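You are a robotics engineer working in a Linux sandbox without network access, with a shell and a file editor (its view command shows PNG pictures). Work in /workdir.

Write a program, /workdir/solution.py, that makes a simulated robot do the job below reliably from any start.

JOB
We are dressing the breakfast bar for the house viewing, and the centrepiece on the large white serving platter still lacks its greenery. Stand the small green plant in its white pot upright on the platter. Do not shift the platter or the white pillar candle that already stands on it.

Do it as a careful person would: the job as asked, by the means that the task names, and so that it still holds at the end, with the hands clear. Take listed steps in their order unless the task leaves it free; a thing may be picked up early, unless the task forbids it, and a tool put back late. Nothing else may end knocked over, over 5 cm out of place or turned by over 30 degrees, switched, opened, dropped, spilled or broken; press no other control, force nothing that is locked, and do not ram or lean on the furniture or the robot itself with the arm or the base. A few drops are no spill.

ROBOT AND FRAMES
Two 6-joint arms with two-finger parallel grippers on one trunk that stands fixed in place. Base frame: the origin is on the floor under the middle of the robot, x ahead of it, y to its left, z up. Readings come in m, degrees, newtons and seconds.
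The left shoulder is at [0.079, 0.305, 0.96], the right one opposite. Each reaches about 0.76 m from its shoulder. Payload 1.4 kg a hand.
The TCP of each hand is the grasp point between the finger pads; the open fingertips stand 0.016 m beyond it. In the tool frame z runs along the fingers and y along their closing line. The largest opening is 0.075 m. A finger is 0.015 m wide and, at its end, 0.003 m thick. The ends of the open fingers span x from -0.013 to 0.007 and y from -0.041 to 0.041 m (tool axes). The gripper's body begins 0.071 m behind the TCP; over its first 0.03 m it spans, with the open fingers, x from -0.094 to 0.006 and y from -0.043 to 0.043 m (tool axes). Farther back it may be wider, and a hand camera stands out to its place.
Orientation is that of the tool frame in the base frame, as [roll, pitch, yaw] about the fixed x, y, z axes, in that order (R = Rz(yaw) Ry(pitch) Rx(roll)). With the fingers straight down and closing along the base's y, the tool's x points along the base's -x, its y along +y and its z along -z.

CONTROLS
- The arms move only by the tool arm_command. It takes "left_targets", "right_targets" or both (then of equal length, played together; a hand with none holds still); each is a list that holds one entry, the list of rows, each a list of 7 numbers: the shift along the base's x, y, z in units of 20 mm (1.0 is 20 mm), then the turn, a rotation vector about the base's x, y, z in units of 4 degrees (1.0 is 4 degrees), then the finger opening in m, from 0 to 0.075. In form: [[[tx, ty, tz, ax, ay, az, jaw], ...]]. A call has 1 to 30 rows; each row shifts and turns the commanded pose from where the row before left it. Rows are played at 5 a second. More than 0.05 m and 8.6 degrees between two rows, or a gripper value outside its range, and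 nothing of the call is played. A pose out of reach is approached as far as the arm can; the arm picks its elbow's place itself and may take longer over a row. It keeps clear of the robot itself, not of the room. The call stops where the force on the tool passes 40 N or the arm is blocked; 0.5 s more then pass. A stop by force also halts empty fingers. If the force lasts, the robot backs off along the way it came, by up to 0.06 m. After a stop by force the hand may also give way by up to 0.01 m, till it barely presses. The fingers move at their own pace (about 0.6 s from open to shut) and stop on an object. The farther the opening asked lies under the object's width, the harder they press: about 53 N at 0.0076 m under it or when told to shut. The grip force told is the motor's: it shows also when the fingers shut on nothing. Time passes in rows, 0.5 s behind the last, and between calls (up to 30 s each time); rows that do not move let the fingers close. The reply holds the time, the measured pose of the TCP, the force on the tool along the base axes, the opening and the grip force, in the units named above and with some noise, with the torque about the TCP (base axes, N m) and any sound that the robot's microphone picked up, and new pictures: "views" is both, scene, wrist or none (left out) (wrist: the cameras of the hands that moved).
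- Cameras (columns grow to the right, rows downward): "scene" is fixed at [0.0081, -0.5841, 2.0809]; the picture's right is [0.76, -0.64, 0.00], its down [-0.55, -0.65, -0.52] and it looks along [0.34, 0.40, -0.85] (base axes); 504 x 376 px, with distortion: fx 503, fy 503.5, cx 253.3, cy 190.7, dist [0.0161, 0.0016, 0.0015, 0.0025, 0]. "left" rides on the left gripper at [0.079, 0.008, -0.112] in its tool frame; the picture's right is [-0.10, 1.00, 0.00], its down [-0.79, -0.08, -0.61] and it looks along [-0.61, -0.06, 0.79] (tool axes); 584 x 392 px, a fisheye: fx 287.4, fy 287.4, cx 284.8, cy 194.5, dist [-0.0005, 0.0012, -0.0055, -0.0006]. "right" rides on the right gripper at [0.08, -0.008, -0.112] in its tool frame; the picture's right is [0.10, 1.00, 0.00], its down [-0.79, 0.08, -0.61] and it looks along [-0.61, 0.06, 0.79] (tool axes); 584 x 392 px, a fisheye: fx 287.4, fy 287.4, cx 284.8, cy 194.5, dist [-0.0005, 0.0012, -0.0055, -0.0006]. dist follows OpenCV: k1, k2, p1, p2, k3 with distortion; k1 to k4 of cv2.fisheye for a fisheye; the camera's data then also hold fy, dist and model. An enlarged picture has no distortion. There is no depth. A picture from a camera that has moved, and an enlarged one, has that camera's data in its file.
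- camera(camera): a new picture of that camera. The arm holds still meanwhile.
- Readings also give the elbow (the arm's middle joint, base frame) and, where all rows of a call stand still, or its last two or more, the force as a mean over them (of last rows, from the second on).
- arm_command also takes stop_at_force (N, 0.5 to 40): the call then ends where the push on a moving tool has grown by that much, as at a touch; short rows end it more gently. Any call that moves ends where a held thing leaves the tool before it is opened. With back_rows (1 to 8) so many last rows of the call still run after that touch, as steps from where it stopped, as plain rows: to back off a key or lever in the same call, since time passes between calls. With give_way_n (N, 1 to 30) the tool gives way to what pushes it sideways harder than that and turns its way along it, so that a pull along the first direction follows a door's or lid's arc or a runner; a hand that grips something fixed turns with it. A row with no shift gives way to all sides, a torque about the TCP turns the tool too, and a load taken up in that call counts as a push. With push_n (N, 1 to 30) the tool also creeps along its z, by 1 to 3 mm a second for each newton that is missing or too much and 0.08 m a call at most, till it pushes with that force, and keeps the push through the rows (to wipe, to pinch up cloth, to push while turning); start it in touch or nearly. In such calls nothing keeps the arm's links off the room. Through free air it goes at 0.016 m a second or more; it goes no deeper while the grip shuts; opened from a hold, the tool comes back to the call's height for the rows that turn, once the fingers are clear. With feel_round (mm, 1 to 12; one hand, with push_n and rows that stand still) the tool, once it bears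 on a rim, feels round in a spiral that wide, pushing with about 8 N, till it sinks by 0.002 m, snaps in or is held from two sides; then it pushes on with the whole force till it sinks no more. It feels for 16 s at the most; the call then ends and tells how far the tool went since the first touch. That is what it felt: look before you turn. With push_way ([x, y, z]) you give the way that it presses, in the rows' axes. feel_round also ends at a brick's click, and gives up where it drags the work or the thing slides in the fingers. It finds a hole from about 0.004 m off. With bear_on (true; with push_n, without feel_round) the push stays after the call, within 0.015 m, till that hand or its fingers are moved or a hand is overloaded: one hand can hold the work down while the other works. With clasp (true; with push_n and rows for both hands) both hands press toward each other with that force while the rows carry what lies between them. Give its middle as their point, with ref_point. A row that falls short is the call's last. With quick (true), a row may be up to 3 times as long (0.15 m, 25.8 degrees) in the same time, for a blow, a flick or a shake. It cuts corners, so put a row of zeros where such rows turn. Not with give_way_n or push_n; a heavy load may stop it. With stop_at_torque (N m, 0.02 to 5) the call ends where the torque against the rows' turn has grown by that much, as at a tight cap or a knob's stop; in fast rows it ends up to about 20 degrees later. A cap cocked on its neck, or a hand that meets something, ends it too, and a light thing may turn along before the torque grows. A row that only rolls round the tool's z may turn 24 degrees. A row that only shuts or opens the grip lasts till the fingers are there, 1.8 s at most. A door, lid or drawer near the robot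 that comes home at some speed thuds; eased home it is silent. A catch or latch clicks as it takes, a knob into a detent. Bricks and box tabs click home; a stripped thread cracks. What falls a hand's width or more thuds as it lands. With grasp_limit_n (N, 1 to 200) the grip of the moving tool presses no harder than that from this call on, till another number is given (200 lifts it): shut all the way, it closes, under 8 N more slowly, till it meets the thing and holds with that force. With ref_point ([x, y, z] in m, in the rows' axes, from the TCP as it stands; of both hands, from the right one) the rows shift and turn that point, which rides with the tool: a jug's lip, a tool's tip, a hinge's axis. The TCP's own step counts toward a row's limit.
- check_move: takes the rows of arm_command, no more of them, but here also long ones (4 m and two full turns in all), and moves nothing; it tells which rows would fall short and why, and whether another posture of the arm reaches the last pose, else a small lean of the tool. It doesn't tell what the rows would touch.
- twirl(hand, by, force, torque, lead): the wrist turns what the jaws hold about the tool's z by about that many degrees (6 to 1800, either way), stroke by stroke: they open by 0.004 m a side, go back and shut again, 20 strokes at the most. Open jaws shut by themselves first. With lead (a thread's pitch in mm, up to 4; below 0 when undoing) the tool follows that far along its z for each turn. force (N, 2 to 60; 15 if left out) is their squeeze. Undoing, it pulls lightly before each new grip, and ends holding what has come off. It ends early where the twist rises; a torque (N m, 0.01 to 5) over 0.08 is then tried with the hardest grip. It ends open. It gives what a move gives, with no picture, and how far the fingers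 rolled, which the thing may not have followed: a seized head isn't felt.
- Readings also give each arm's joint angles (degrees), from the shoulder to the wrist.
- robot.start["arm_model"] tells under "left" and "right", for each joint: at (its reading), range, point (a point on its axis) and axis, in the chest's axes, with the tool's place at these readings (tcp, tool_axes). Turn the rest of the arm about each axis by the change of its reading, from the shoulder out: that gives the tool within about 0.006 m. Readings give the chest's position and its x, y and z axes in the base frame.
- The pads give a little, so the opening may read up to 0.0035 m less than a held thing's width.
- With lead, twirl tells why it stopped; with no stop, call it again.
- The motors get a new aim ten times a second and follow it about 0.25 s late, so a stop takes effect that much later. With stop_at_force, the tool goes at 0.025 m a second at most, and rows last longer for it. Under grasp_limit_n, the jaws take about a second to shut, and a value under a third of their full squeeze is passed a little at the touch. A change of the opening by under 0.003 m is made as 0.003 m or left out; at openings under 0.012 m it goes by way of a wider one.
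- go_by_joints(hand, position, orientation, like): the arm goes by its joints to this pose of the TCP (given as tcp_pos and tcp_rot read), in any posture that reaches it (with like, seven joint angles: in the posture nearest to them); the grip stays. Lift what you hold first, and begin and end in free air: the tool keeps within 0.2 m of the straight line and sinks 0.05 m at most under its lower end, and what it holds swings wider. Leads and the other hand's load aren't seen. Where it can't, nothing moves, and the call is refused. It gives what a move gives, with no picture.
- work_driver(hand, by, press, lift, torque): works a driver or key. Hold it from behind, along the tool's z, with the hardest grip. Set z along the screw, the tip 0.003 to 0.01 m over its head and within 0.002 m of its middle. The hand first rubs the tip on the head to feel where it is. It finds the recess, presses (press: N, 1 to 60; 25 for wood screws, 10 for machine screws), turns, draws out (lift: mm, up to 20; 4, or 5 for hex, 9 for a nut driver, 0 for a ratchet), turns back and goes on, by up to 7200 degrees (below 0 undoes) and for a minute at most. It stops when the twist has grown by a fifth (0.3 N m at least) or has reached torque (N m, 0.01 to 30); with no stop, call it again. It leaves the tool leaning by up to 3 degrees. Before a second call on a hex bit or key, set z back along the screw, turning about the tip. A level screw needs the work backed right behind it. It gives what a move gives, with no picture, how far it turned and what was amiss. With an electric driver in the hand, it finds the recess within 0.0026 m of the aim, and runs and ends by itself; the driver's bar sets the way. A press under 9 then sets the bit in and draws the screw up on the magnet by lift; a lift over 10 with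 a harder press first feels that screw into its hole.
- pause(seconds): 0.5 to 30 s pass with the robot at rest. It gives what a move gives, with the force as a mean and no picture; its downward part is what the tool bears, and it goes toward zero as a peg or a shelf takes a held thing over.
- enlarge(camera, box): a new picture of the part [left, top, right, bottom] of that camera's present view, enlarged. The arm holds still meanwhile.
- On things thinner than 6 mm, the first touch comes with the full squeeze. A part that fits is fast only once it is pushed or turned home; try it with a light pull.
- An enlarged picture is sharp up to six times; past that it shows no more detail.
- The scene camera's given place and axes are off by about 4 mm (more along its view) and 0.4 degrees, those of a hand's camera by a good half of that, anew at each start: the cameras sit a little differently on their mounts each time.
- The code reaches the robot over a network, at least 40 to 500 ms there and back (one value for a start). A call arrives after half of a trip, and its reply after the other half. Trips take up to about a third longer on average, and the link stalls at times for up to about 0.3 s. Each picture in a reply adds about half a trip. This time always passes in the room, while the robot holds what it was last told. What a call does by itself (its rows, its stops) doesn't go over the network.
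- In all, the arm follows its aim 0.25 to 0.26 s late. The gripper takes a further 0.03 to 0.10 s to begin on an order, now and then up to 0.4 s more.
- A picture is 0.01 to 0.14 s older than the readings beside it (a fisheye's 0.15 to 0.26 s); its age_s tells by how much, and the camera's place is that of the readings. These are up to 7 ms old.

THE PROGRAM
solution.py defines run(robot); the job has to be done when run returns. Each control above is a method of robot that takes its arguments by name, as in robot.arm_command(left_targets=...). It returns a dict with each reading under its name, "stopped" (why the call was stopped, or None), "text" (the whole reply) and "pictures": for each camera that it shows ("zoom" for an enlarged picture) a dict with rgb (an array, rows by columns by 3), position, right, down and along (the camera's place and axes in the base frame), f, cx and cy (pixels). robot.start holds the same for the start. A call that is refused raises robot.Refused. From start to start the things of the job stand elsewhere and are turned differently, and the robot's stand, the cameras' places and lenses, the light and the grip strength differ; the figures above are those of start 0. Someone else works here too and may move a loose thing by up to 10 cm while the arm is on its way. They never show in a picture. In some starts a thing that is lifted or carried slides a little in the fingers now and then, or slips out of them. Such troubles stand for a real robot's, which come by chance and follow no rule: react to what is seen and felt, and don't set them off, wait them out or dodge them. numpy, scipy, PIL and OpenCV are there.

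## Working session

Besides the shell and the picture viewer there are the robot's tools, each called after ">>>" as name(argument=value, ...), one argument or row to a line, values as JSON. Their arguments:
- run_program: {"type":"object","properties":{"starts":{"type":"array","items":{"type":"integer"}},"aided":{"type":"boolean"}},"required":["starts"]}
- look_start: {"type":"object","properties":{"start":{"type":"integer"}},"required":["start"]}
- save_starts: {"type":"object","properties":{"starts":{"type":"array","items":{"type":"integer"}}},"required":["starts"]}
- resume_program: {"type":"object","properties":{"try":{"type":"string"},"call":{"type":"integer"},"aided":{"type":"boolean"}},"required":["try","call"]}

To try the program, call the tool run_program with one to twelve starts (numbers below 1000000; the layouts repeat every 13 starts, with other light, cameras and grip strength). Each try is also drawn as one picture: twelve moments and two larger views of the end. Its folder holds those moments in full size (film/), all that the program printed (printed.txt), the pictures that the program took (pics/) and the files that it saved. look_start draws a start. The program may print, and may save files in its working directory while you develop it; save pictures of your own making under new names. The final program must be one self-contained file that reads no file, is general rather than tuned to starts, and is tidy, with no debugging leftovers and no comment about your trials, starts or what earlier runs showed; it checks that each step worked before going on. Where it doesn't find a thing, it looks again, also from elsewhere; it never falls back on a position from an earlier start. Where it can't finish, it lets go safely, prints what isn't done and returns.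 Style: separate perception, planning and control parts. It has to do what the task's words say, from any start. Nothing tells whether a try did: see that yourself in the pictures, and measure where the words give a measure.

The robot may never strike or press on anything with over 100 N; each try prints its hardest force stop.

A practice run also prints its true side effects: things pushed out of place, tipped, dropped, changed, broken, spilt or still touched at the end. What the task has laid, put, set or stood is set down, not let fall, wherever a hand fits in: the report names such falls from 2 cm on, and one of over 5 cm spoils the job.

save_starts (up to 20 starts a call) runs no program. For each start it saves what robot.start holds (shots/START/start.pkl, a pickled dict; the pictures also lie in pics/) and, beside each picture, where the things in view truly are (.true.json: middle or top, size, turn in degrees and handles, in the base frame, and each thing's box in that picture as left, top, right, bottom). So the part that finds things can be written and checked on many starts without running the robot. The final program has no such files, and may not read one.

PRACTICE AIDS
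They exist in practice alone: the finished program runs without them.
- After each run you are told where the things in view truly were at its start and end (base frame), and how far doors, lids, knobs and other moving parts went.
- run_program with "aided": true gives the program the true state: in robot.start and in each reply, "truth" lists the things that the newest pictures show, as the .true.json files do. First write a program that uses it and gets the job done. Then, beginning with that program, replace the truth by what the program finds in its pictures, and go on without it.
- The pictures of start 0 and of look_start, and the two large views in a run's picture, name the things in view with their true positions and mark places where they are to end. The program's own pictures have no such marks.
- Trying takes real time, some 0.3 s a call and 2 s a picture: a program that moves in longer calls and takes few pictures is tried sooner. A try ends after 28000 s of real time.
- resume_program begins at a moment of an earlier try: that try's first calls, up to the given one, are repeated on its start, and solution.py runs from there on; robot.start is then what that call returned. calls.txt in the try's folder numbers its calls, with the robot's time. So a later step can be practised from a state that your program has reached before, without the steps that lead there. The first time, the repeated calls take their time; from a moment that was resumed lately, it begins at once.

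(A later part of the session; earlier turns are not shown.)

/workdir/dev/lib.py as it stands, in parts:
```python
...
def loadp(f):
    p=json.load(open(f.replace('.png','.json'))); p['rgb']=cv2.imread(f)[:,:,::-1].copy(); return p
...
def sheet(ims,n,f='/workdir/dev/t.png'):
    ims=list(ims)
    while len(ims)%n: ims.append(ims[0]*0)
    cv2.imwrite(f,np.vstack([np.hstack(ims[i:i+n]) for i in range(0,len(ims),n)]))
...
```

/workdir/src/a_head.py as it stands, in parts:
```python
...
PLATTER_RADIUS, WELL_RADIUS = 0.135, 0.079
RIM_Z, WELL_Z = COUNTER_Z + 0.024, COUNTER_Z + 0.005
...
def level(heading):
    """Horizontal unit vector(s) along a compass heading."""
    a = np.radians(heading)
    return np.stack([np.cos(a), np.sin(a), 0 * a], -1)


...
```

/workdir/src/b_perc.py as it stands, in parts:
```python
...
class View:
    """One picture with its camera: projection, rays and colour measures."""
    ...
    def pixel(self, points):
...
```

View /workdir/dev/t.png

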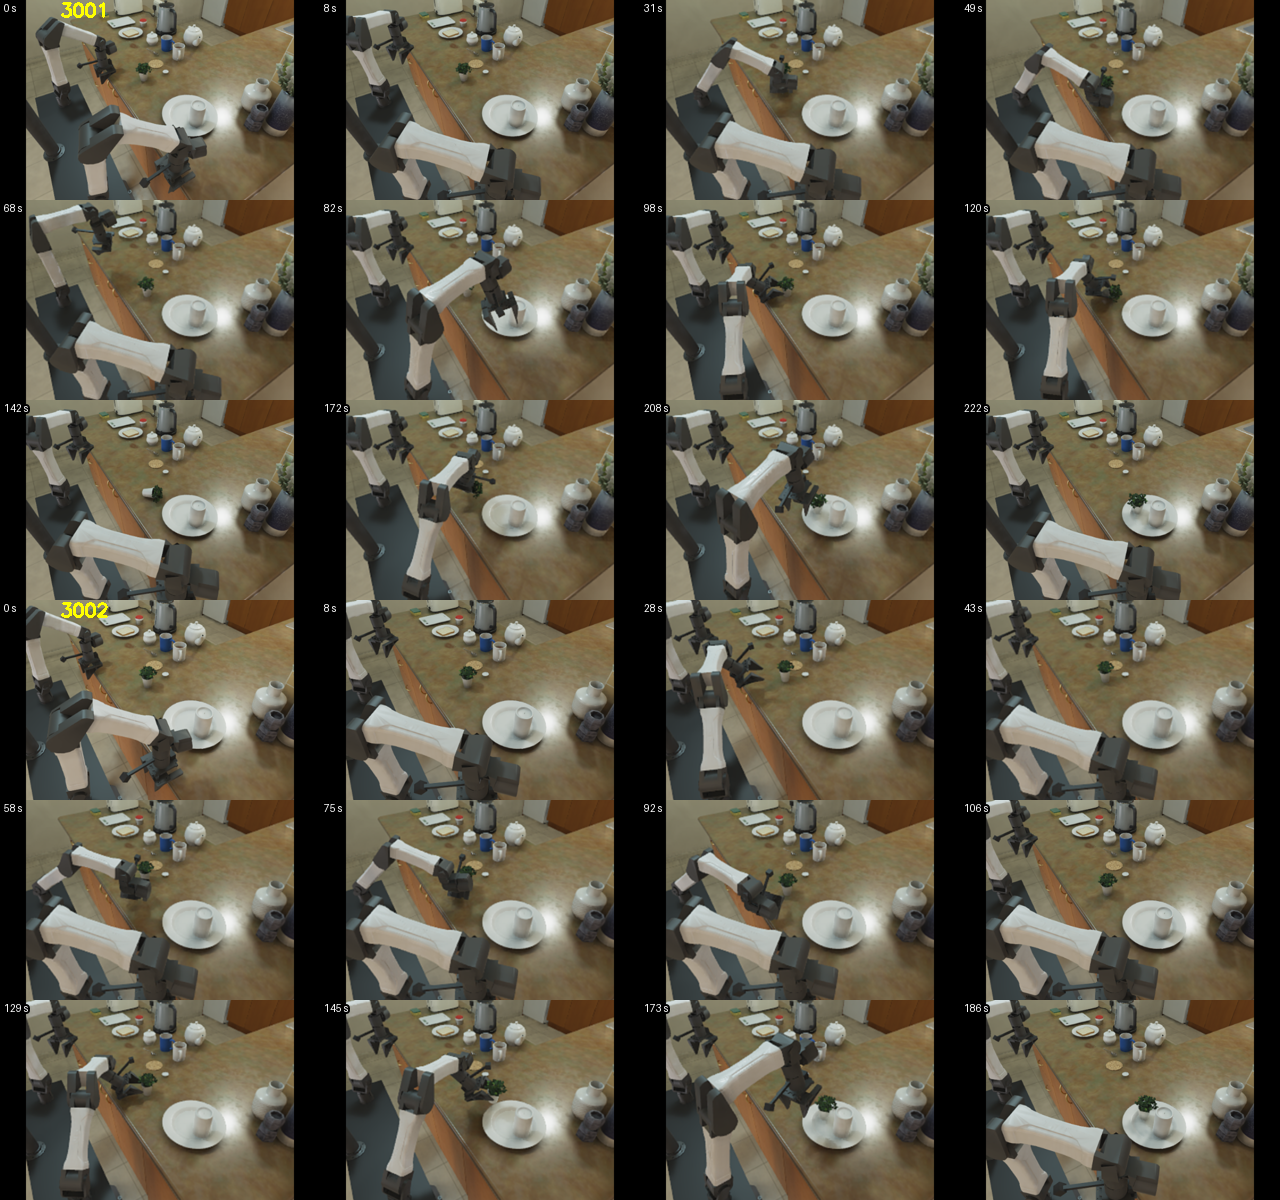

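View /workdir/dev/t2.png

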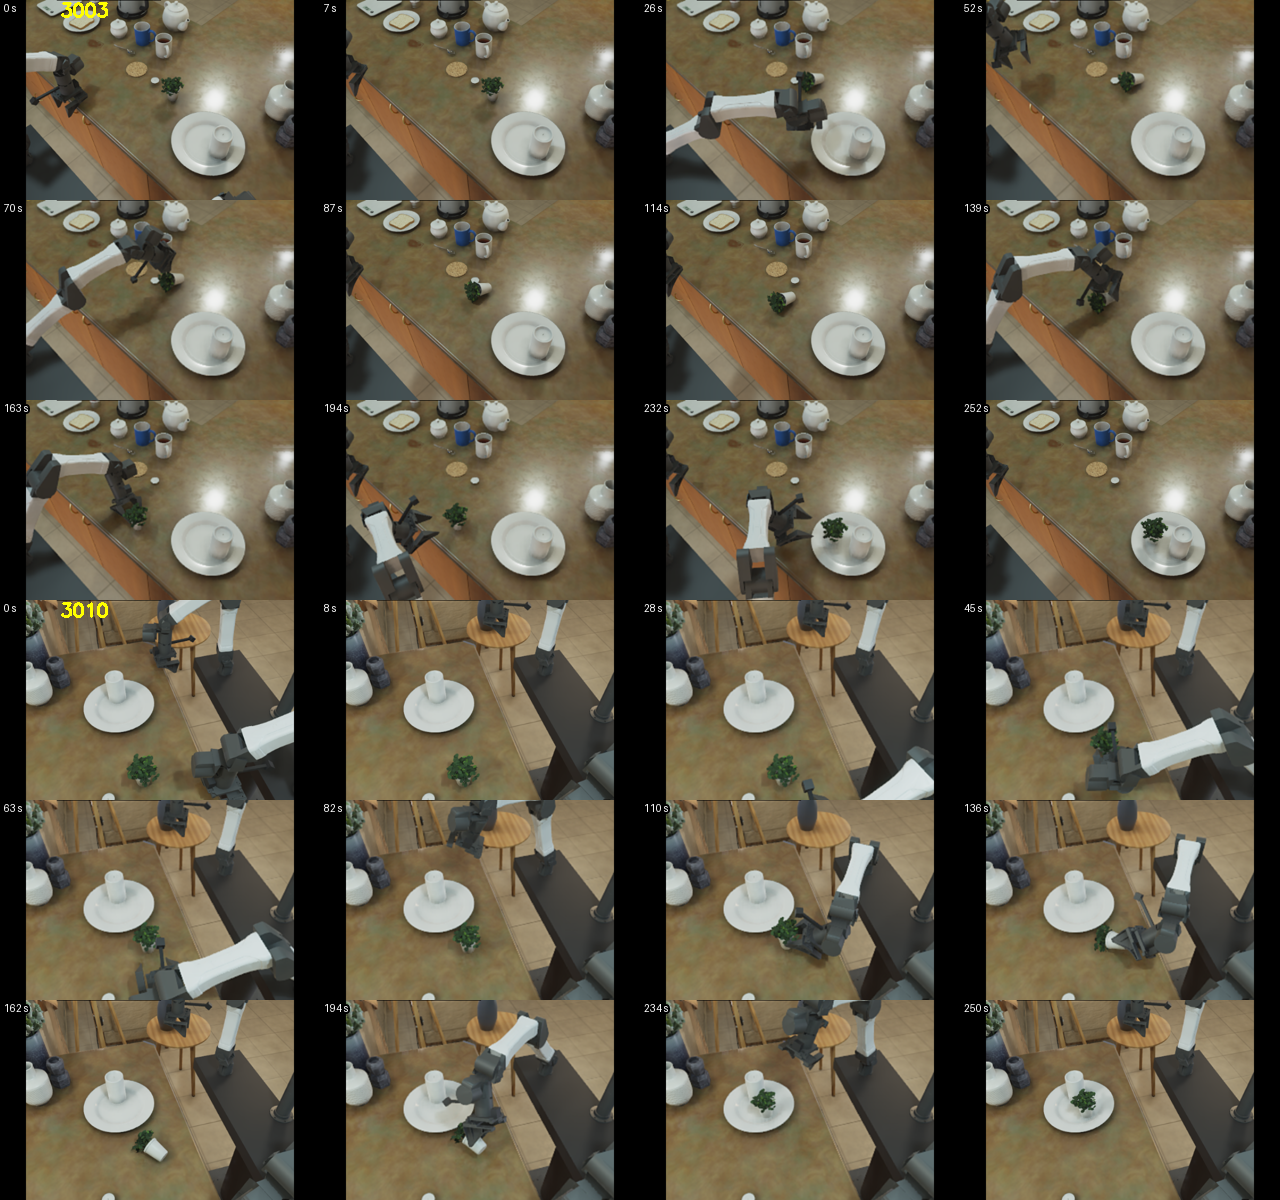

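>>> run_program(
  starts=[3012,3013,3014,3015,3016,3017,3018,3019,3020,3021,3022,3023],
)

```text
start 3012: the program ran to its end; ended at 101 s after 51 calls; force stops 0; side effects: none; picture: runs/070_start3012/film.png
truly, at the start (base frame, m): small pot plant middle [0.472, 0.019, 0.955], turned -92.0 degrees; serving platter middle [0.57, -0.27, 0.912], turned -90.0 degrees; pillar candle middle [0.57, -0.318, 0.964], turned -90.0 degrees; coaster middle [0.66, 0.21, 0.903], turned -90.0 degrees; teaspoon middle [0.715, 0.36, 0.907], turned -82.0 degrees; bar cupboard left door middle [0.388, 0.544, 0.492], turned to 0.0 degrees (shut 0.0, open 92.0)
truly, at the end (base frame, m): small pot plant middle [0.55, -0.224, 0.96], turned -124.0 degrees; serving platter middle [0.57, -0.27, 0.912], turned -90.0 degrees; pillar candle middle [0.57, -0.318, 0.964], turned -90.0 degrees
truly, parts that move: bar cupboard left door turns from 0 (shut) to 92 (open) degrees: 0 at the start, 0 to 0 on the way, 0 at the end
Done: the plant stands on the platter.

start 3013: the program ran to its end; ended at 364 s after 179 calls; force stops 0; side effects: none; picture: runs/070_start3013/film.png
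truly, at the start (base frame, m): small pot plant middle [0.433, 0.135, 0.955], turned 95.0 degrees; serving platter middle [0.57, -0.12, 0.912], turned -90.0 degrees; pillar candle middle [0.57, -0.168, 0.964], turned -90.0 degrees; coaster middle [0.66, 0.36, 0.903], turned -90.0 degrees; tealight middle [0.66, 0.24, 0.908], turned -90.0 degrees; bar cupboard right door middle [0.388, 0.244, 0.492], turned to 0.0 degrees (shut 0.0, open 92.0); teaspoon middle [0.715, 0.51, 0.907], turned -82.0 degrees
truly, at the end (base frame, m): small pot plant middle [0.557, -0.063, 0.96], turned 74.0 degrees; serving platter middle [0.57, -0.12, 0.912], turned -90.0 degrees; pillar candle middle [0.569, -0.169, 0.964], turned -89.0 degrees
truly, parts that move: bar cupboard right door turns from 0 (shut) to 92 (open) degrees: 0 at the start, 0 to 0 on the way, 0 at the end
Trying again: stopped in row 7 (right hand): the held thing left the tool; the commanded pose is now the measured one.
Trying again: the plant is not where it was seen.
Trying again: stopped in row 6 (right hand): the held thing left the tool; the commanded pose is now the measured one.
Done: the plant stands on the platter.

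start 3014: the program ran to its end; ended at 376 s after 177 calls; force stops 0; side effects: none; picture: runs/070_start3014/film.png
truly, at the start (base frame, m): small pot plant middle [0.515, 0.202, 0.955], turned -106.0 degrees; serving platter middle [0.57, -0.17, 0.912], turned -90.0 degrees; pillar candle middle [0.57, -0.218, 0.964], turned -90.0 degrees; coaster middle [0.66, 0.31, 0.903], turned -90.0 degrees; tealight middle [0.66, 0.19, 0.908], turned -90.0 degrees; teaspoon middle [0.715, 0.46, 0.907], turned -82.0 degrees; bar cupboard right door middle [0.388, 0.194, 0.492], turned to 0.0 degrees (shut 0.0, open 92.0)
truly, at the end (base frame, m): small pot plant middle [0.529, -0.123, 0.96], turned 176.0 degrees; serving platter middle [0.57, -0.17, 0.912], turned -90.0 degrees; pillar candle middle [0.57, -0.218, 0.964], turned -90.0 degrees
truly, parts that move: bar cupboard right door turns from 0 (shut) to 92 (open) degrees: 0 at the start, 0 to 0 on the way, 0 at the end
Trying again: stopped in row 6 (right hand): the held thing left the tool; the commanded pose is now the measured one.
Trying again: stopped in row 6 (right hand): the held thing left the tool; the commanded pose is now the measured one.
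Done: the plant stands on the platter.

start 3015: the program ran to its end; ended at 96 s after 52 calls; force stops 0; side effects: none; picture: runs/070_start3015/film.png
truly, at the start (base frame, m): small pot plant middle [0.542, 0.068, 0.955], turned -18.0 degrees; serving platter middle [0.57, -0.27, 0.912], turned -90.0 degrees; pillar candle middle [0.57, -0.318, 0.964], turned -90.0 degrees; coaster middle [0.66, 0.21, 0.903], turned -90.0 degrees; teaspoon middle [0.715, 0.36, 0.907], turned -82.0 degrees; bar cupboard left door middle [0.388, 0.544, 0.492], turned to 0.0 degrees (shut 0.0, open 92.0)
truly, at the end (base frame, m): small pot plant middle [0.567, -0.229, 0.96], turned -51.0 degrees; serving platter middle [0.57, -0.27, 0.912], turned -90.0 degrees; pillar candle middle [0.57, -0.318, 0.964], turned -90.0 degrees
truly, parts that move: bar cupboard left door turns from 0 (shut) to 92 (open) degrees: 0 at the start, 0 to 0 on the way, 0 at the end
Done: the plant stands on the platter.

start 3016: the program ran to its end; ended at 156 s after 85 calls; force stops 0; side effects: none; picture: runs/070_start3016/film.png
truly, at the start (base frame, m): small pot plant middle [0.641, 0.074, 0.955], turned 164.0 degrees; serving platter middle [0.57, -0.17, 0.912], turned -90.0 degrees; pillar candle middle [0.57, -0.218, 0.964], turned -90.0 degrees; coaster middle [0.66, 0.31, 0.903], turned -90.0 degrees; tealight middle [0.66, 0.19, 0.908], turned -90.0 degrees; teaspoon middle [0.715, 0.46, 0.907], turned -82.0 degrees; bar cupboard right door middle [0.388, 0.194, 0.492], turned to 0.0 degrees (shut 0.0, open 92.0)
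truly, at the end (base frame, m): small pot plant middle [0.542, -0.112, 0.96], turned 110.0 degrees; serving platter middle [0.57, -0.17, 0.912], turned -90.0 degrees; pillar candle middle [0.57, -0.218, 0.964], turned -90.0 degrees
truly, parts that move: bar cupboard right door turns from 0 (shut) to 92 (open) degrees: 0 at the start, 0 to 0 on the way, 0 at the end
Trying again: the plant is not where it was seen.
Done: the plant stands on the platter.

start 3017: the program ran to its end; ended at 1149 s after 665 calls; force stops 0; side effects: platter was pushed out of place; picture: runs/070_start3017/film.png
truly, at the start (base frame, m): small pot plant middle [0.669, 0.183, 0.955], turned -171.0 degrees; serving platter middle [0.57, -0.07, 0.912], turned -90.0 degrees; pillar candle middle [0.57, -0.118, 0.964], turned -90.0 degrees; coaster middle [0.66, 0.41, 0.903], turned -90.0 degrees; tealight middle [0.66, 0.29, 0.908], turned -90.0 degrees; bar cupboard right door middle [0.388, 0.294, 0.492], turned to 0.0 degrees (shut 0.0, open 92.0)
truly, at the end (base frame, m): small pot plant middle [0.534, -0.08, 0.96], turned -164.0 degrees; serving platter middle [0.556, -0.124, 0.912], turned -83.0 degrees; pillar candle middle [0.569, -0.172, 0.964], turned -94.0 degrees
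truly, parts that move: bar cupboard right door turns from 0 (shut) to 92 (open) degrees: 0 at the start, 0 to 0 on the way, 0 at the end
Trying again: the plant is not seen standing on the platter.
Trying again: the plant is not where it was seen.
Trying again: the plant has not stayed where it stood.
Trying again: the plant is not seen standing on the platter.
Trying again: the plant has not stayed where it stood.
Trying again: the plant has not stayed where it stood.
Trying again: the plant has not stayed where it stood.
Trying again: the plant has not stayed where it stood.
Trying again: the plant has not stayed where it stood.
Trying again: the plant has not stayed where it stood.
Trying again: the plant has not stayed where it stood.
Trying again: the plant has not stayed where it stood.
Trying again: the plant has not stayed where it stood.
Trying again: the plant has not stayed where it stood.
Trying again: the plant has not stayed where it stood.
Trying again: the plant has not stayed where it stood.
Trying again: the plant has not stayed where it stood.
Trying again: the plant has not stayed where it stood.
Trying again: the plant has not stayed where it stood.
Trying again: the plant has not stayed where it stood.
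Trying again: the plant has not stayed where it stood.
Trying again: the plant has not stayed where it stood.
Trying again: the plant has not stayed where it stood.
Trying again: the plant has not stayed where it stood.
Trying again: the plant has not stayed where it stood.
Trying again: the plant has not stayed where it stood.
Trying again: the plant has not stayed where it stood.
Trying again: the plant has not stayed where it stood.
Trying again: the plant has not stayed where it stood.
Trying again: the plant has not stayed where it stood.
Trying again: the plant has not stayed where it stood.
Trying again: the plant has not stayed where it stood.
Trying again: the plant has not stayed where it stood.
Trying again: the plant has not stayed where it stood.
Not done: the plant does not stand on the platter, because the plant could not be brought there.

start 3018: the program ran to its end; ended at 87 s after 49 calls; force stops 0; side effects: none; picture: runs/070_start3018/film.png
truly, at the start (base frame, m): small pot plant middle [0.42, 0.138, 0.955], turned -64.0 degrees; serving platter middle [0.52, -0.12, 0.912], turned -90.0 degrees; pillar candle middle [0.52, -0.168, 0.964], turned -90.0 degrees; tealight middle [0.61, 0.24, 0.908], turned -90.0 degrees; coaster middle [0.61, 0.36, 0.903], turned -90.0 degrees; teaspoon middle [0.665, 0.51, 0.907], turned -82.0 degrees
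truly, at the end (base frame, m): small pot plant middle [0.51, -0.084, 0.96], turned -68.0 degrees; serving platter middle [0.52, -0.12, 0.912], turned -90.0 degrees; pillar candle middle [0.52, -0.168, 0.964], turned -89.0 degrees; coaster middle [0.61, 0.36, 0.903], turned -90.0 degrees; tealight middle [0.61, 0.24, 0.908], turned -90.0 degrees
Done: the plant stands on the platter.

start 3019: the program ran to its end; ended at 120 s after 63 calls; force stops 0; side effects: none; picture: runs/070_start3019/film.png
truly, at the start (base frame, m): small pot plant middle [0.443, 0.053, 0.955], turned -173.0 degrees; serving platter middle [0.57, -0.22, 0.912], turned -90.0 degrees; pillar candle middle [0.57, -0.268, 0.964], turned -90.0 degrees; coaster middle [0.66, 0.26, 0.903], turned -90.0 degrees; teaspoon middle [0.715, 0.41, 0.907], turned -82.0 degrees; tealight middle [0.66, 0.14, 0.908], turned -90.0 degrees
truly, at the end (base frame, m): small pot plant middle [0.529, -0.164, 0.96], turned 144.0 degrees; serving platter middle [0.57, -0.22, 0.912], turned -90.0 degrees; pillar candle middle [0.57, -0.268, 0.964], turned -90.0 degrees
truly, parts that move: bar cupboard right door turns from 0 (shut) to 92 (open) degrees: 0 at the start, 0 to 0 on the way, 0 at the end
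Trying again: the plant is not where it was seen.
Done: the plant stands on the platter.

start 3020: the program ran to its end; ended at 102 s after 52 calls; force stops 0; side effects: none; picture: runs/070_start3020/film.png
truly, at the start (base frame, m): small pot plant middle [0.488, 0.301, 0.955], turned -138.0 degrees; serving platter middle [0.57, -0.07, 0.912], turned -90.0 degrees; pillar candle middle [0.57, -0.118, 0.964], turned -90.0 degrees; coaster middle [0.66, 0.41, 0.903], turned -90.0 degrees; bar cupboard left door middle [0.388, 0.744, 0.492], turned to 0.0 degrees (shut 0.0, open 92.0)
truly, at the end (base frame, m): small pot plant middle [0.539, -0.022, 0.96], turned -167.0 degrees; serving platter middle [0.57, -0.07, 0.912], turned -90.0 degrees; pillar candle middle [0.57, -0.118, 0.964], turned -90.0 degrees
truly, parts that move: bar cupboard left door turns from 0 (shut) to 92 (open) degrees: 0 at the start, 0 to 0 on the way, 0 at the end
Done: the plant stands on the platter.

start 3021: the program ran to its end; ended at 115 s after 62 calls; force stops 0; side effects: none; picture: runs/070_start3021/film.png
truly, at the start (base frame, m): small pot plant middle [0.479, 0.115, 0.955], turned 0.0 degrees; serving platter middle [0.57, -0.17, 0.912], turned -90.0 degrees; pillar candle middle [0.57, -0.218, 0.964], turned -90.0 degrees; coaster middle [0.66, 0.31, 0.903], turned -90.0 degrees; tealight middle [0.66, 0.19, 0.908], turned -90.0 degrees; teaspoon middle [0.715, 0.46, 0.907], turned -82.0 degrees; bar cupboard right door middle [0.388, 0.194, 0.492], turned to 0.0 degrees (shut 0.0, open 92.0)
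truly, at the end (base frame, m): small pot plant middle [0.562, -0.128, 0.96], turned -38.0 degrees; serving platter middle [0.57, -0.17, 0.912], turned -90.0 degrees; pillar candle middle [0.57, -0.218, 0.964], turned -90.0 degrees
truly, parts that move: bar cupboard right door turns from 0 (shut) to 92 (open) degrees: 0 at the start, 0 to 0 on the way, 0 at the end
Trying again: the plant is not where it was seen.
Done: the plant stands on the platter.

start 3022: the program ran to its end; ended at 182 s after 94 calls; force stops 0; side effects: none; picture: runs/070_start3022/film.png
truly, at the start (base frame, m): small pot plant middle [0.548, 0.048, 0.955], turned 170.0 degrees; serving platter middle [0.52, -0.22, 0.912], turned -90.0 degrees; pillar candle middle [0.52, -0.268, 0.964], turned -90.0 degrees; coaster middle [0.61, 0.26, 0.903], turned -90.0 degrees; tealight middle [0.61, 0.14, 0.908], turned -90.0 degrees; teaspoon middle [0.665, 0.41, 0.907], turned -82.0 degrees
truly, at the end (base frame, m): small pot plant middle [0.498, -0.173, 0.96], turned 161.0 degrees; serving platter middle [0.52, -0.22, 0.912], turned -90.0 degrees; pillar candle middle [0.52, -0.268, 0.964], turned -90.0 degrees; coaster middle [0.61, 0.26, 0.903], turned -90.0 degrees; teaspoon middle [0.665, 0.41, 0.907], turned -82.0 degrees; tealight middle [0.61, 0.14, 0.908], turned -90.0 degrees
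Trying again: the plant is not where it was seen.
Done: the plant stands on the platter.

start 3023: the program ran to its end; ended at 136 s after 80 calls; force stops 0; side effects: none; picture: runs/070_start3023/film.png
truly, at the start (base frame, m): small pot plant middle [0.547, 0.161, 0.955], turned 84.0 degrees; serving platter middle [0.57, -0.17, 0.912], turned -90.0 degrees; pillar candle middle [0.57, -0.218, 0.964], turned -90.0 degrees; tealight middle [0.66, 0.19, 0.908], turned -90.0 degrees; coaster middle [0.66, 0.31, 0.903], turned -90.0 degrees; bar cupboard right door middle [0.388, 0.194, 0.492], turned to 0.0 degrees (shut 0.0, open 92.0)
truly, at the end (base frame, m): small pot plant middle [0.548, -0.11, 0.96], turned 64.0 degrees; serving platter middle [0.57, -0.17, 0.912], turned -90.0 degrees; pillar candle middle [0.57, -0.218, 0.964], turned -90.0 degrees; coaster middle [0.66, 0.31, 0.903], turned -90.0 degrees; tealight middle [0.66, 0.19, 0.908], turned -90.0 degrees
truly, parts that move: bar cupboard right door turns from 0 (shut) to 92 (open) degrees: 0 at the start, 0 to 0 on the way, 0 at the end
Done: the plant stands on the platter.
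```

View /workdir/runs/070_start3017/film.png

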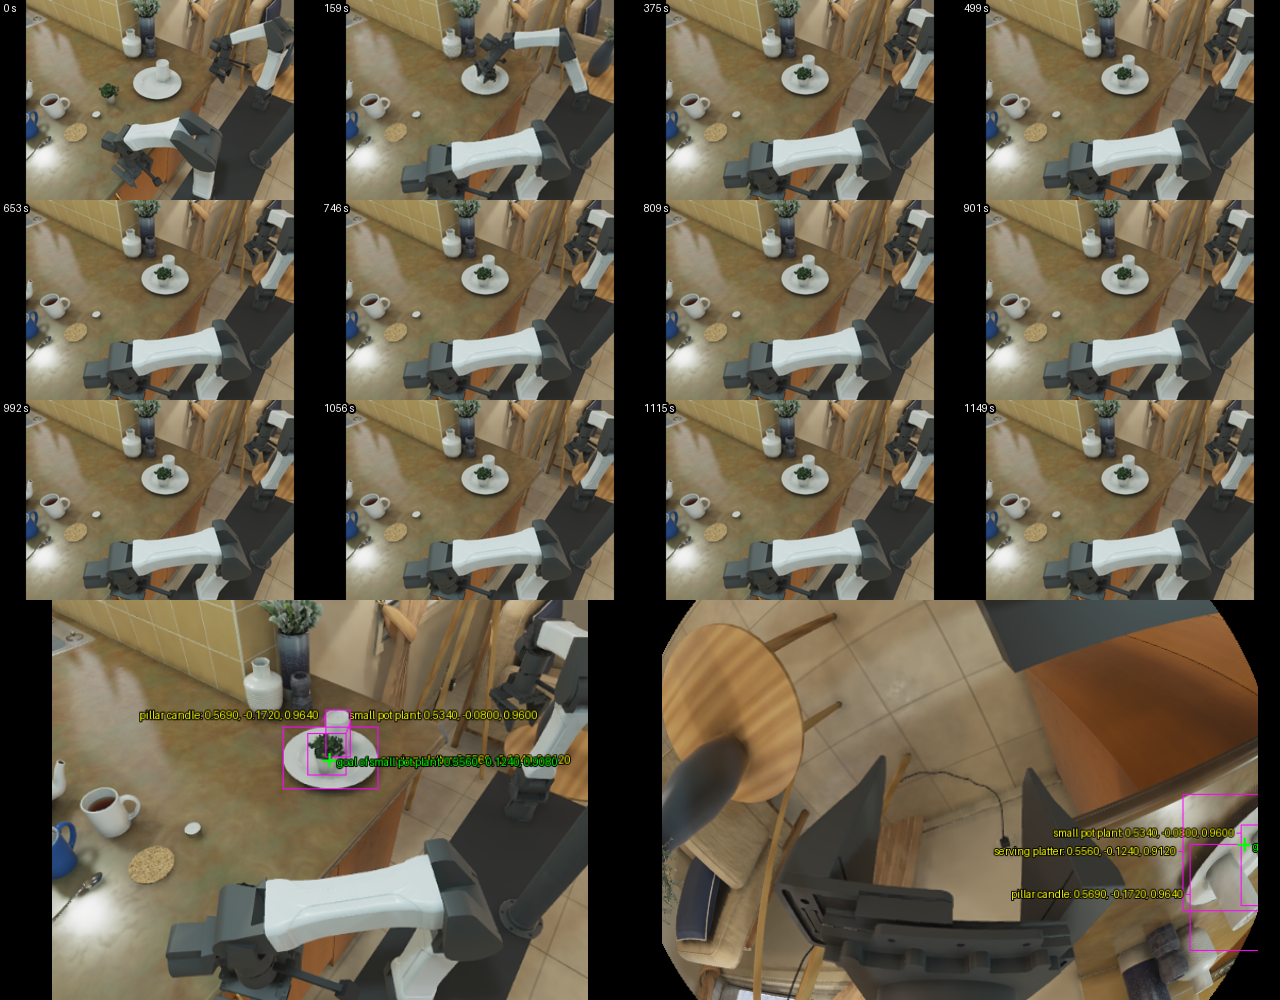

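```bash
cd /workdir; head -150 runs/070_start3017/calls.txt | awk '{printf "%s:%s:%s  ", $1,$2,substr($4,1,3)} END{print ""}'; ls runs/070_start3017/pics | grep png | head -90 | tr '\n' ' '; cat dev/trace.py
```

```text
1:3.0:arm  2:6.0:arm  3:6.0:cam  4:6.3:enl  5:6.5:cam  6:6.6:enl  7:7.3:cam  8:18.4:arm  9:22.6:arm  10:22.6:cam  11:22.7:enl  12:24.7:arm  13:24.8:cam  14:24.9:enl  15:28.8:arm  16:28.9:cam  17:30.7:arm  18:31.7:arm  19:34.1:arm  20:34.2:cam  21:36.0:arm  22:36.1:cam  23:37.5:arm  24:37.5:cam  25:40.1:arm  26:40.1:cam  27:42.9:arm  28:43.0:cam  29:43.2:cam  30:45.4:arm  31:45.5:cam  32:45.7:cam  33:47.5:arm  34:47.5:cam  35:47.7:cam  36:49.9:arm  37:50.0:cam  38:50.2:cam  39:51.8:arm  40:53.3:arm  41:53.4:cam  42:54.8:arm  43:57.6:arm  44:60.0:arm  45:63.4:arm  46:70.0:arm  47:75.8:arm  48:82.5:arm  49:85.1:arm  50:85.2:cam  51:85.4:cam  52:85.5:enl  53:92.2:arm  54:95.6:arm  55:95.7:cam  56:95.8:enl  57:104.1:arm  58:108.1:arm  59:108.1:cam  60:108.3:cam  61:108.4:enl  62:117.2:arm  63:121.4:arm  64:121.7:cam  65:121.8:enl  66:129.2:arm  67:132.2:arm  68:132.3:cam  69:132.5:cam  70:140.3:arm  71:140.4:cam  72:140.6:cam  73:140.7:enl  74:145.0:arm  75:145.0:cam  76:145.3:cam  77:145.4:enl  78:150.7:arm  79:150.8:cam  80:152.6:arm  81:153.6:arm  82:154.6:arm  83:156.8:arm  84:156.8:cam  85:159.1:arm  86:159.1:cam  87:160.8:arm  88:160.8:cam  89:163.7:arm  90:163.8:cam  91:164.0:cam  92:166.8:arm  93:166.9:cam  94:167.1:cam  95:169.6:arm  96:169.7:cam  97:169.9:cam  98:171.8:arm  99:171.8:cam  100:172.0:cam  101:173.8:arm  102:175.2:arm  103:175.5:cam  104:178.0:arm  105:180.8:arm  106:182.4:arm  107:185.6:arm  108:192.2:arm  109:194.0:arm  110:194.1:cam  111:194.3:cam  112:194.4:enl  113:194.5:cam  114:194.6:enl  115:202.0:arm  116:204.8:arm  117:204.9:cam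  118:205.0:enl  119:205.1:cam  120:205.2:enl  121:212.5:arm  122:217.1:arm  123:217.2:cam  124:217.3:cam  125:217.4:enl  126:224.2:arm  127:228.6:arm  128:228.7:cam  129:228.8:enl  130:236.2:arm  131:239.7:arm  132:239.8:cam  133:239.9:cam  134:240.1:enl  135:245.9:arm  136:245.9:cam  137:246.1:cam  138:246.2:enl  139:246.4:cam  140:246.5:enl  141:254.0:arm  142:256.7:arm  143:256.8:cam  144:256.9:enl  145:257.0:cam  146:257.1:enl  147:264.8:arm  148:267.9:arm  149:268.0:cam  150:268.2:cam  
000_left.png 000_right.png 000_scene.png 004_scene.png 005_zoom.png 006_scene.png 007_zoom.png 008_scene.png 012_left.png 013_zoom.png 016_left.png 017_zoom.png 019_left.png 024_left.png 027_left.png 029_left.png 031_left.png 034_left.png 035_left.png 037_left.png 038_left.png 040_left.png 041_left.png 044_left.png 045_left.png 048_left.png 062_right.png 063_right.png 064_zoom.png 068_scene.png 069_zoom.png 073_right.png 074_right.png 075_zoom.png 079_scene.png 080_zoom.png 084_right.png 085_right.png 088_right.png 089_right.png 090_zoom.png 092_right.png 093_right.png 094_zoom.png 097_right.png 102_right.png 105_right.png 107_right.png 109_right.png 110_right.png 112_right.png 113_right.png 116_right.png 117_right.png 119_right.png 120_right.png 123_right.png 132_right.png 133_right.png 134_zoom.png 135_right.png 136_zoom.png 140_scene.png 141_zoom.png 142_scene.png 143_zoom.png 147_left.png 148_left.png 149_zoom.png 153_scene.png 154_zoom.png 157_right.png 158_right.png 159_zoom.png 162_right.png 163_right.png 164_zoom.png 165_right.png 166_zoom.png 169_scene.png 170_zoom.png 171_scene.png 172_zoom.png 175_right.png 176_right.png 177_zoom.png 180_right.png 181_right.png 182_zoom.png 183_right.png 
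import pickle
np.set_printoptions(precision=1,suppress=True,linewidth=170)
_T={'truth':None,'clock':0}
def _thing(T,name):
    for t in T or []:
        if name in t['name'] and 'goal' not in t['name']: return t
class _Spy:
    def __init__(s,r): s._r=r; s.start=r.start; s.Refused=r.Refused; _T['truth']=r.start.get('truth')
    def __getattr__(s,n):
        f=getattr(s._r,n)
        def g(**k):
            r=f(**k); _T['n']=_T.get('n',0)+1
            if 'out of reach' in r.get('text',''): _p('SHORT',r['text'][r['text'].find('out of reach')+45:][:110].replace('\n',' '))
            if 'clock' in r: _T['clock']=r['clock']; _T['r']=r
            if r.get('pictures'):
                _T['truth']=r.get('truth')
                for nm in ('platter','candle','tealight','coaster'):
                    t=_thing(_T['truth'],nm)
                    if t:
                        c=np.array(t['centre'])*1000
                        if nm in _T and np.abs(c-_T[nm]).max()>0.9: _p('MOVED',nm,c-_T[nm])
                        if nm not in _T or np.abs(c-_T[nm]).max()>0.9: _T[nm]=c
            return r
        return g
def _tr(arm=None):
    t=_thing(_T['truth'],'small pot')
    if not t: return ''
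    c=np.array(t['centre'])
    if t['tilt']<30: c=c-.008*level(np.array(t['yaw']))
    return ' | true %.0f %.0f z%.0f yaw %d tilt %d'%(*(c[:2]*1000),(c[2]-.955)*1000,t['yaw'],t['tilt'])
def _p(*a):
    with open('trace.txt','a') as f: print('%3d %3.0fs'%(_T.get('n',0),_T['clock']),*a,file=f)
_pr=print
def print(*a,**k):
    _pr(*a,**k)
    if not k: _p('>>>',*a)
def _pl(p): return '(%.0f %.0f) tilt %.0f/%.0f'%(*(p.at(.055)[:2]*1000),p.tilt,heading_of(p.axis))
def _g(g): return 'lean %.0f h %.0f s %.0f'%(np.degrees(np.arctan2(-g.R[2,2],g.R[0,2])),g.p[2]*1000,-g.p[0]*1000)
def _m(m):
    if not m: return 'none'
    q,sl=m.arm.reach(m.hold); z=m.hold.R[:,2]
    return '%s %s hd %.0f roll %.0f slack %.0f cost %.1f %s'%(m.arm.hand[0],_g(grip_on(m.plant,m.hold)),heading_of(z),np.degrees(np.arcsin(m.hold.R[2,1])),sl,m.cost,_pl(m.plant))
def _wrap(owner,name,fmt):
    f=owner[name] if isinstance(owner,dict) else getattr(owner,name)
    def g(*a,**k):
        r=f(*a,**k); t=fmt(r,*a,**k)
        if t: _p(name,t)
        return r
    if isinstance(owner,dict): owner[name]=g
    else: setattr(owner,name,g)
_G=globals()
_wrap(_G,'sight_plant',lambda r,v,g,*a,**k:'%.2f %.2f n%d '%(r.score,r.matched,len(g))+_pl(r.thing)+_tr())
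_wrap(_G,'sight_platter',lambda r,*a:'%.2f %.2f '%(r.score,r.matched)+str(r.thing.top[:2]*1000))
_wrap(_G,'sight_candle',lambda r,v,p:'%.2f '%r[1]+str((r[0].top-p.top)[:2]*1000))
_wrap(_G,'sight_crown',lambda r,*a:str(r and '%s w%.2f h%.2f'%(r.offset*1000,r.width,r.height))+_tr())
_wrap(_G,'find_trinkets',lambda r,*a:str([tuple((t.top[:2]*1000).round().astype(int).tolist()) for t in r]))
_wrap(Planner,'pick',lambda r,*a:_m(r))
_wrap(Planner,'put',lambda r,s,arm,g,*a:'[%s] room %.0f estz %.0f '%(_g(g),1000*s.headroom(arm.pose,g,()),1000*(held_plant(arm.pose,g).at(.055)[2]-.955))+_m(r))
_wrap(Arm,'learn',lambda r,a,s:'%s %s'%(np.degrees(a.error[:6]),a.error[6:]*1000))
_wrap(Arm,'set_jaw',lambda r,a,*x,**k:'gap %.1f'%(a.gap*1000))
_lg=Job.let_go
def _let(j):
    if j.engaged: a=j.engaged.arm; _p('release',_tr(),'lag %.1f'%((a.reading.p-a.aim.p)[2]*1000),'F',np.round(_T['r'].get(a.hand+'_force',0)))
    _lg(j)
Job.let_go=_let
_wrap(Arm,'settle',lambda r,a,p,*x:'miss %s %.1f'%((a.pose.p-p.p)*1000,a.pose.gap_to(p)[1])+' F %s'%np.round(_T['r'][a.hand+'_force']))
def _ov(r,view,outline,pivot,spread,shift,reaches):
    if view._doubt is None: return
    tw=spread@r[0]; Q=turn(tw[3:]); P=pivot+tw[:3]+(outline(pivot+(view.eye-pivot-tw[:3])@Q)[0]-pivot)@Q.T
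    im=np.ascontiguousarray(view.rgb[:,:,::-1]).copy()
    for u in view.pixel(P): cv2.circle(im,(int(round(u[0])),int(round(u[1]))),1,(0,0,255),-1)
    _T['k']=_T.get('k',0)+1; cv2.imwrite('ov%03d_%02d.png'%(_T['n'],_T['k']),im)
_wrap(_G,'fit_edges',_ov)
_run=run
def run(robot): _run(_Spy(robot))
def _vd(v): return dict(rgb=v.rgb,position=v.eye,right=v.axes[0],down=v.axes[1],along=v.axes[2],f=v.focal[0],fy=v.focal[1],cx=v.centre[0],cy=v.centre[1],dist=v.dist,model='fisheye' if v.fisheye else None)
_D=[]
def _dump(kind,**k):
    _D.append(dict(kind=kind,n=_T.get('n',0),truth=_thing(_T['truth'],'small pot'),**k))
    with open('dump.pkl','ab') as f: pickle.dump(_D[-1],f)
_wrap(_G,'sight_crown',lambda r,v,p:_dump('crown',view=_vd(v),foot=p.foot,axis=p.axis))
_wrap(Load,'__init__',lambda r,l,*x:'firm %s'%l.is_firm)
_wrap(Planner,'rake',lambda r,s,p:str(r and '%s pitch %.0f hook %s pull %s'%(r.arm.hand[0],np.degrees(np.arcsin(-r.hook.R[2,2])),r.hook.p*1000,r.pull*1000))+_pl(p))
_wrap(Load,'update',lambda r,l,v:_dump('held',view=_vd(v),tool=(l.arm.pose.p,l.arm.pose.R),grip=(l.grip.p,l.grip.R),gap=l.arm.gap) or 'gap %.1f dz %.1f tilt %.0f'%(l.arm.gap*1000,(l.arm.pose_at(l.joints,0).p[2]-l.level)*1000,held_plant(l.arm.pose,l.grip).tilt))
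_pl0=Arm.follow
def _play(a,*x,**k):
    try: _pl0(a,*x,**k)
    except Setback as e:
        r=_T['r']; h=a.hand
        _p('FAIL aim',a.aim.p*1000,'q',np.degrees(a.kinematics.solve(a.aim)[0]),'got',a.reading.p*1000,'q',np.degrees(a.joints),'F',r[h+'_force'],str(e)[:50])
        raise
Arm.follow=_play
_J={}
_ji=Job.__init__
def _jinit(j,r): _ji(j,r); _J['j']=j
Job.__init__=_jinit
_sp=sight_plant
def sight_plant(view,guesses,reach,*a,**k):
    s=_J['j'].surface
    if s and flat_distance(guesses[0].middle,s.platter.top)<.2:
        _dump('plant',view=_vd(view),doubt=view._doubt,guesses=[(g.foot,g.axis) for g in guesses],reach=reach,a=a,k={n:v for n,v in k.items() if n!='unlikeliness'},platter=s.platter.top,candle=s.candle.top,tplatter=_T.get('platter'))
    return _sp(view,guesses,reach,*a,**k)
```

```bash
cd /workdir/dev; cat > t32.py <<'E'
from lib import *
d='/workdir/runs/070_start3017/pics/'
ims=[]
for n in ('012_left','016_left','019_left','024_left','027_left','029_left','031_left','034_left','037_left','040_left','044_left','048_left','062_right','068_scene','008_scene','079_scene'):
    p=loadp(d+n+'.png'); v=View(p); im=np.ascontiguousarray(v.rgb[:,:,::-1]).copy()
    for c,col in (((.57,-.07),(0,0,255)),((.556,-.124),(255,255,0))):
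        P=np.array([*c,RIM_Z])+PLATTER_RADIUS*level(np.arange(0,360,6.))
        for u in v.pixel(P):
            if np.isfinite(u).all() and abs(u).max()<2000: cv2.circle(im,(int(u[0]),int(u[1])),1,col,-1)
    im=cv2.resize(im,(438,294)); cv2.putText(im,n,(3,14),0,.5,(0,255,255),1); ims.append(im)
sheet(ims,4)
E
python3 t32.py
```

```text
(no output)
```

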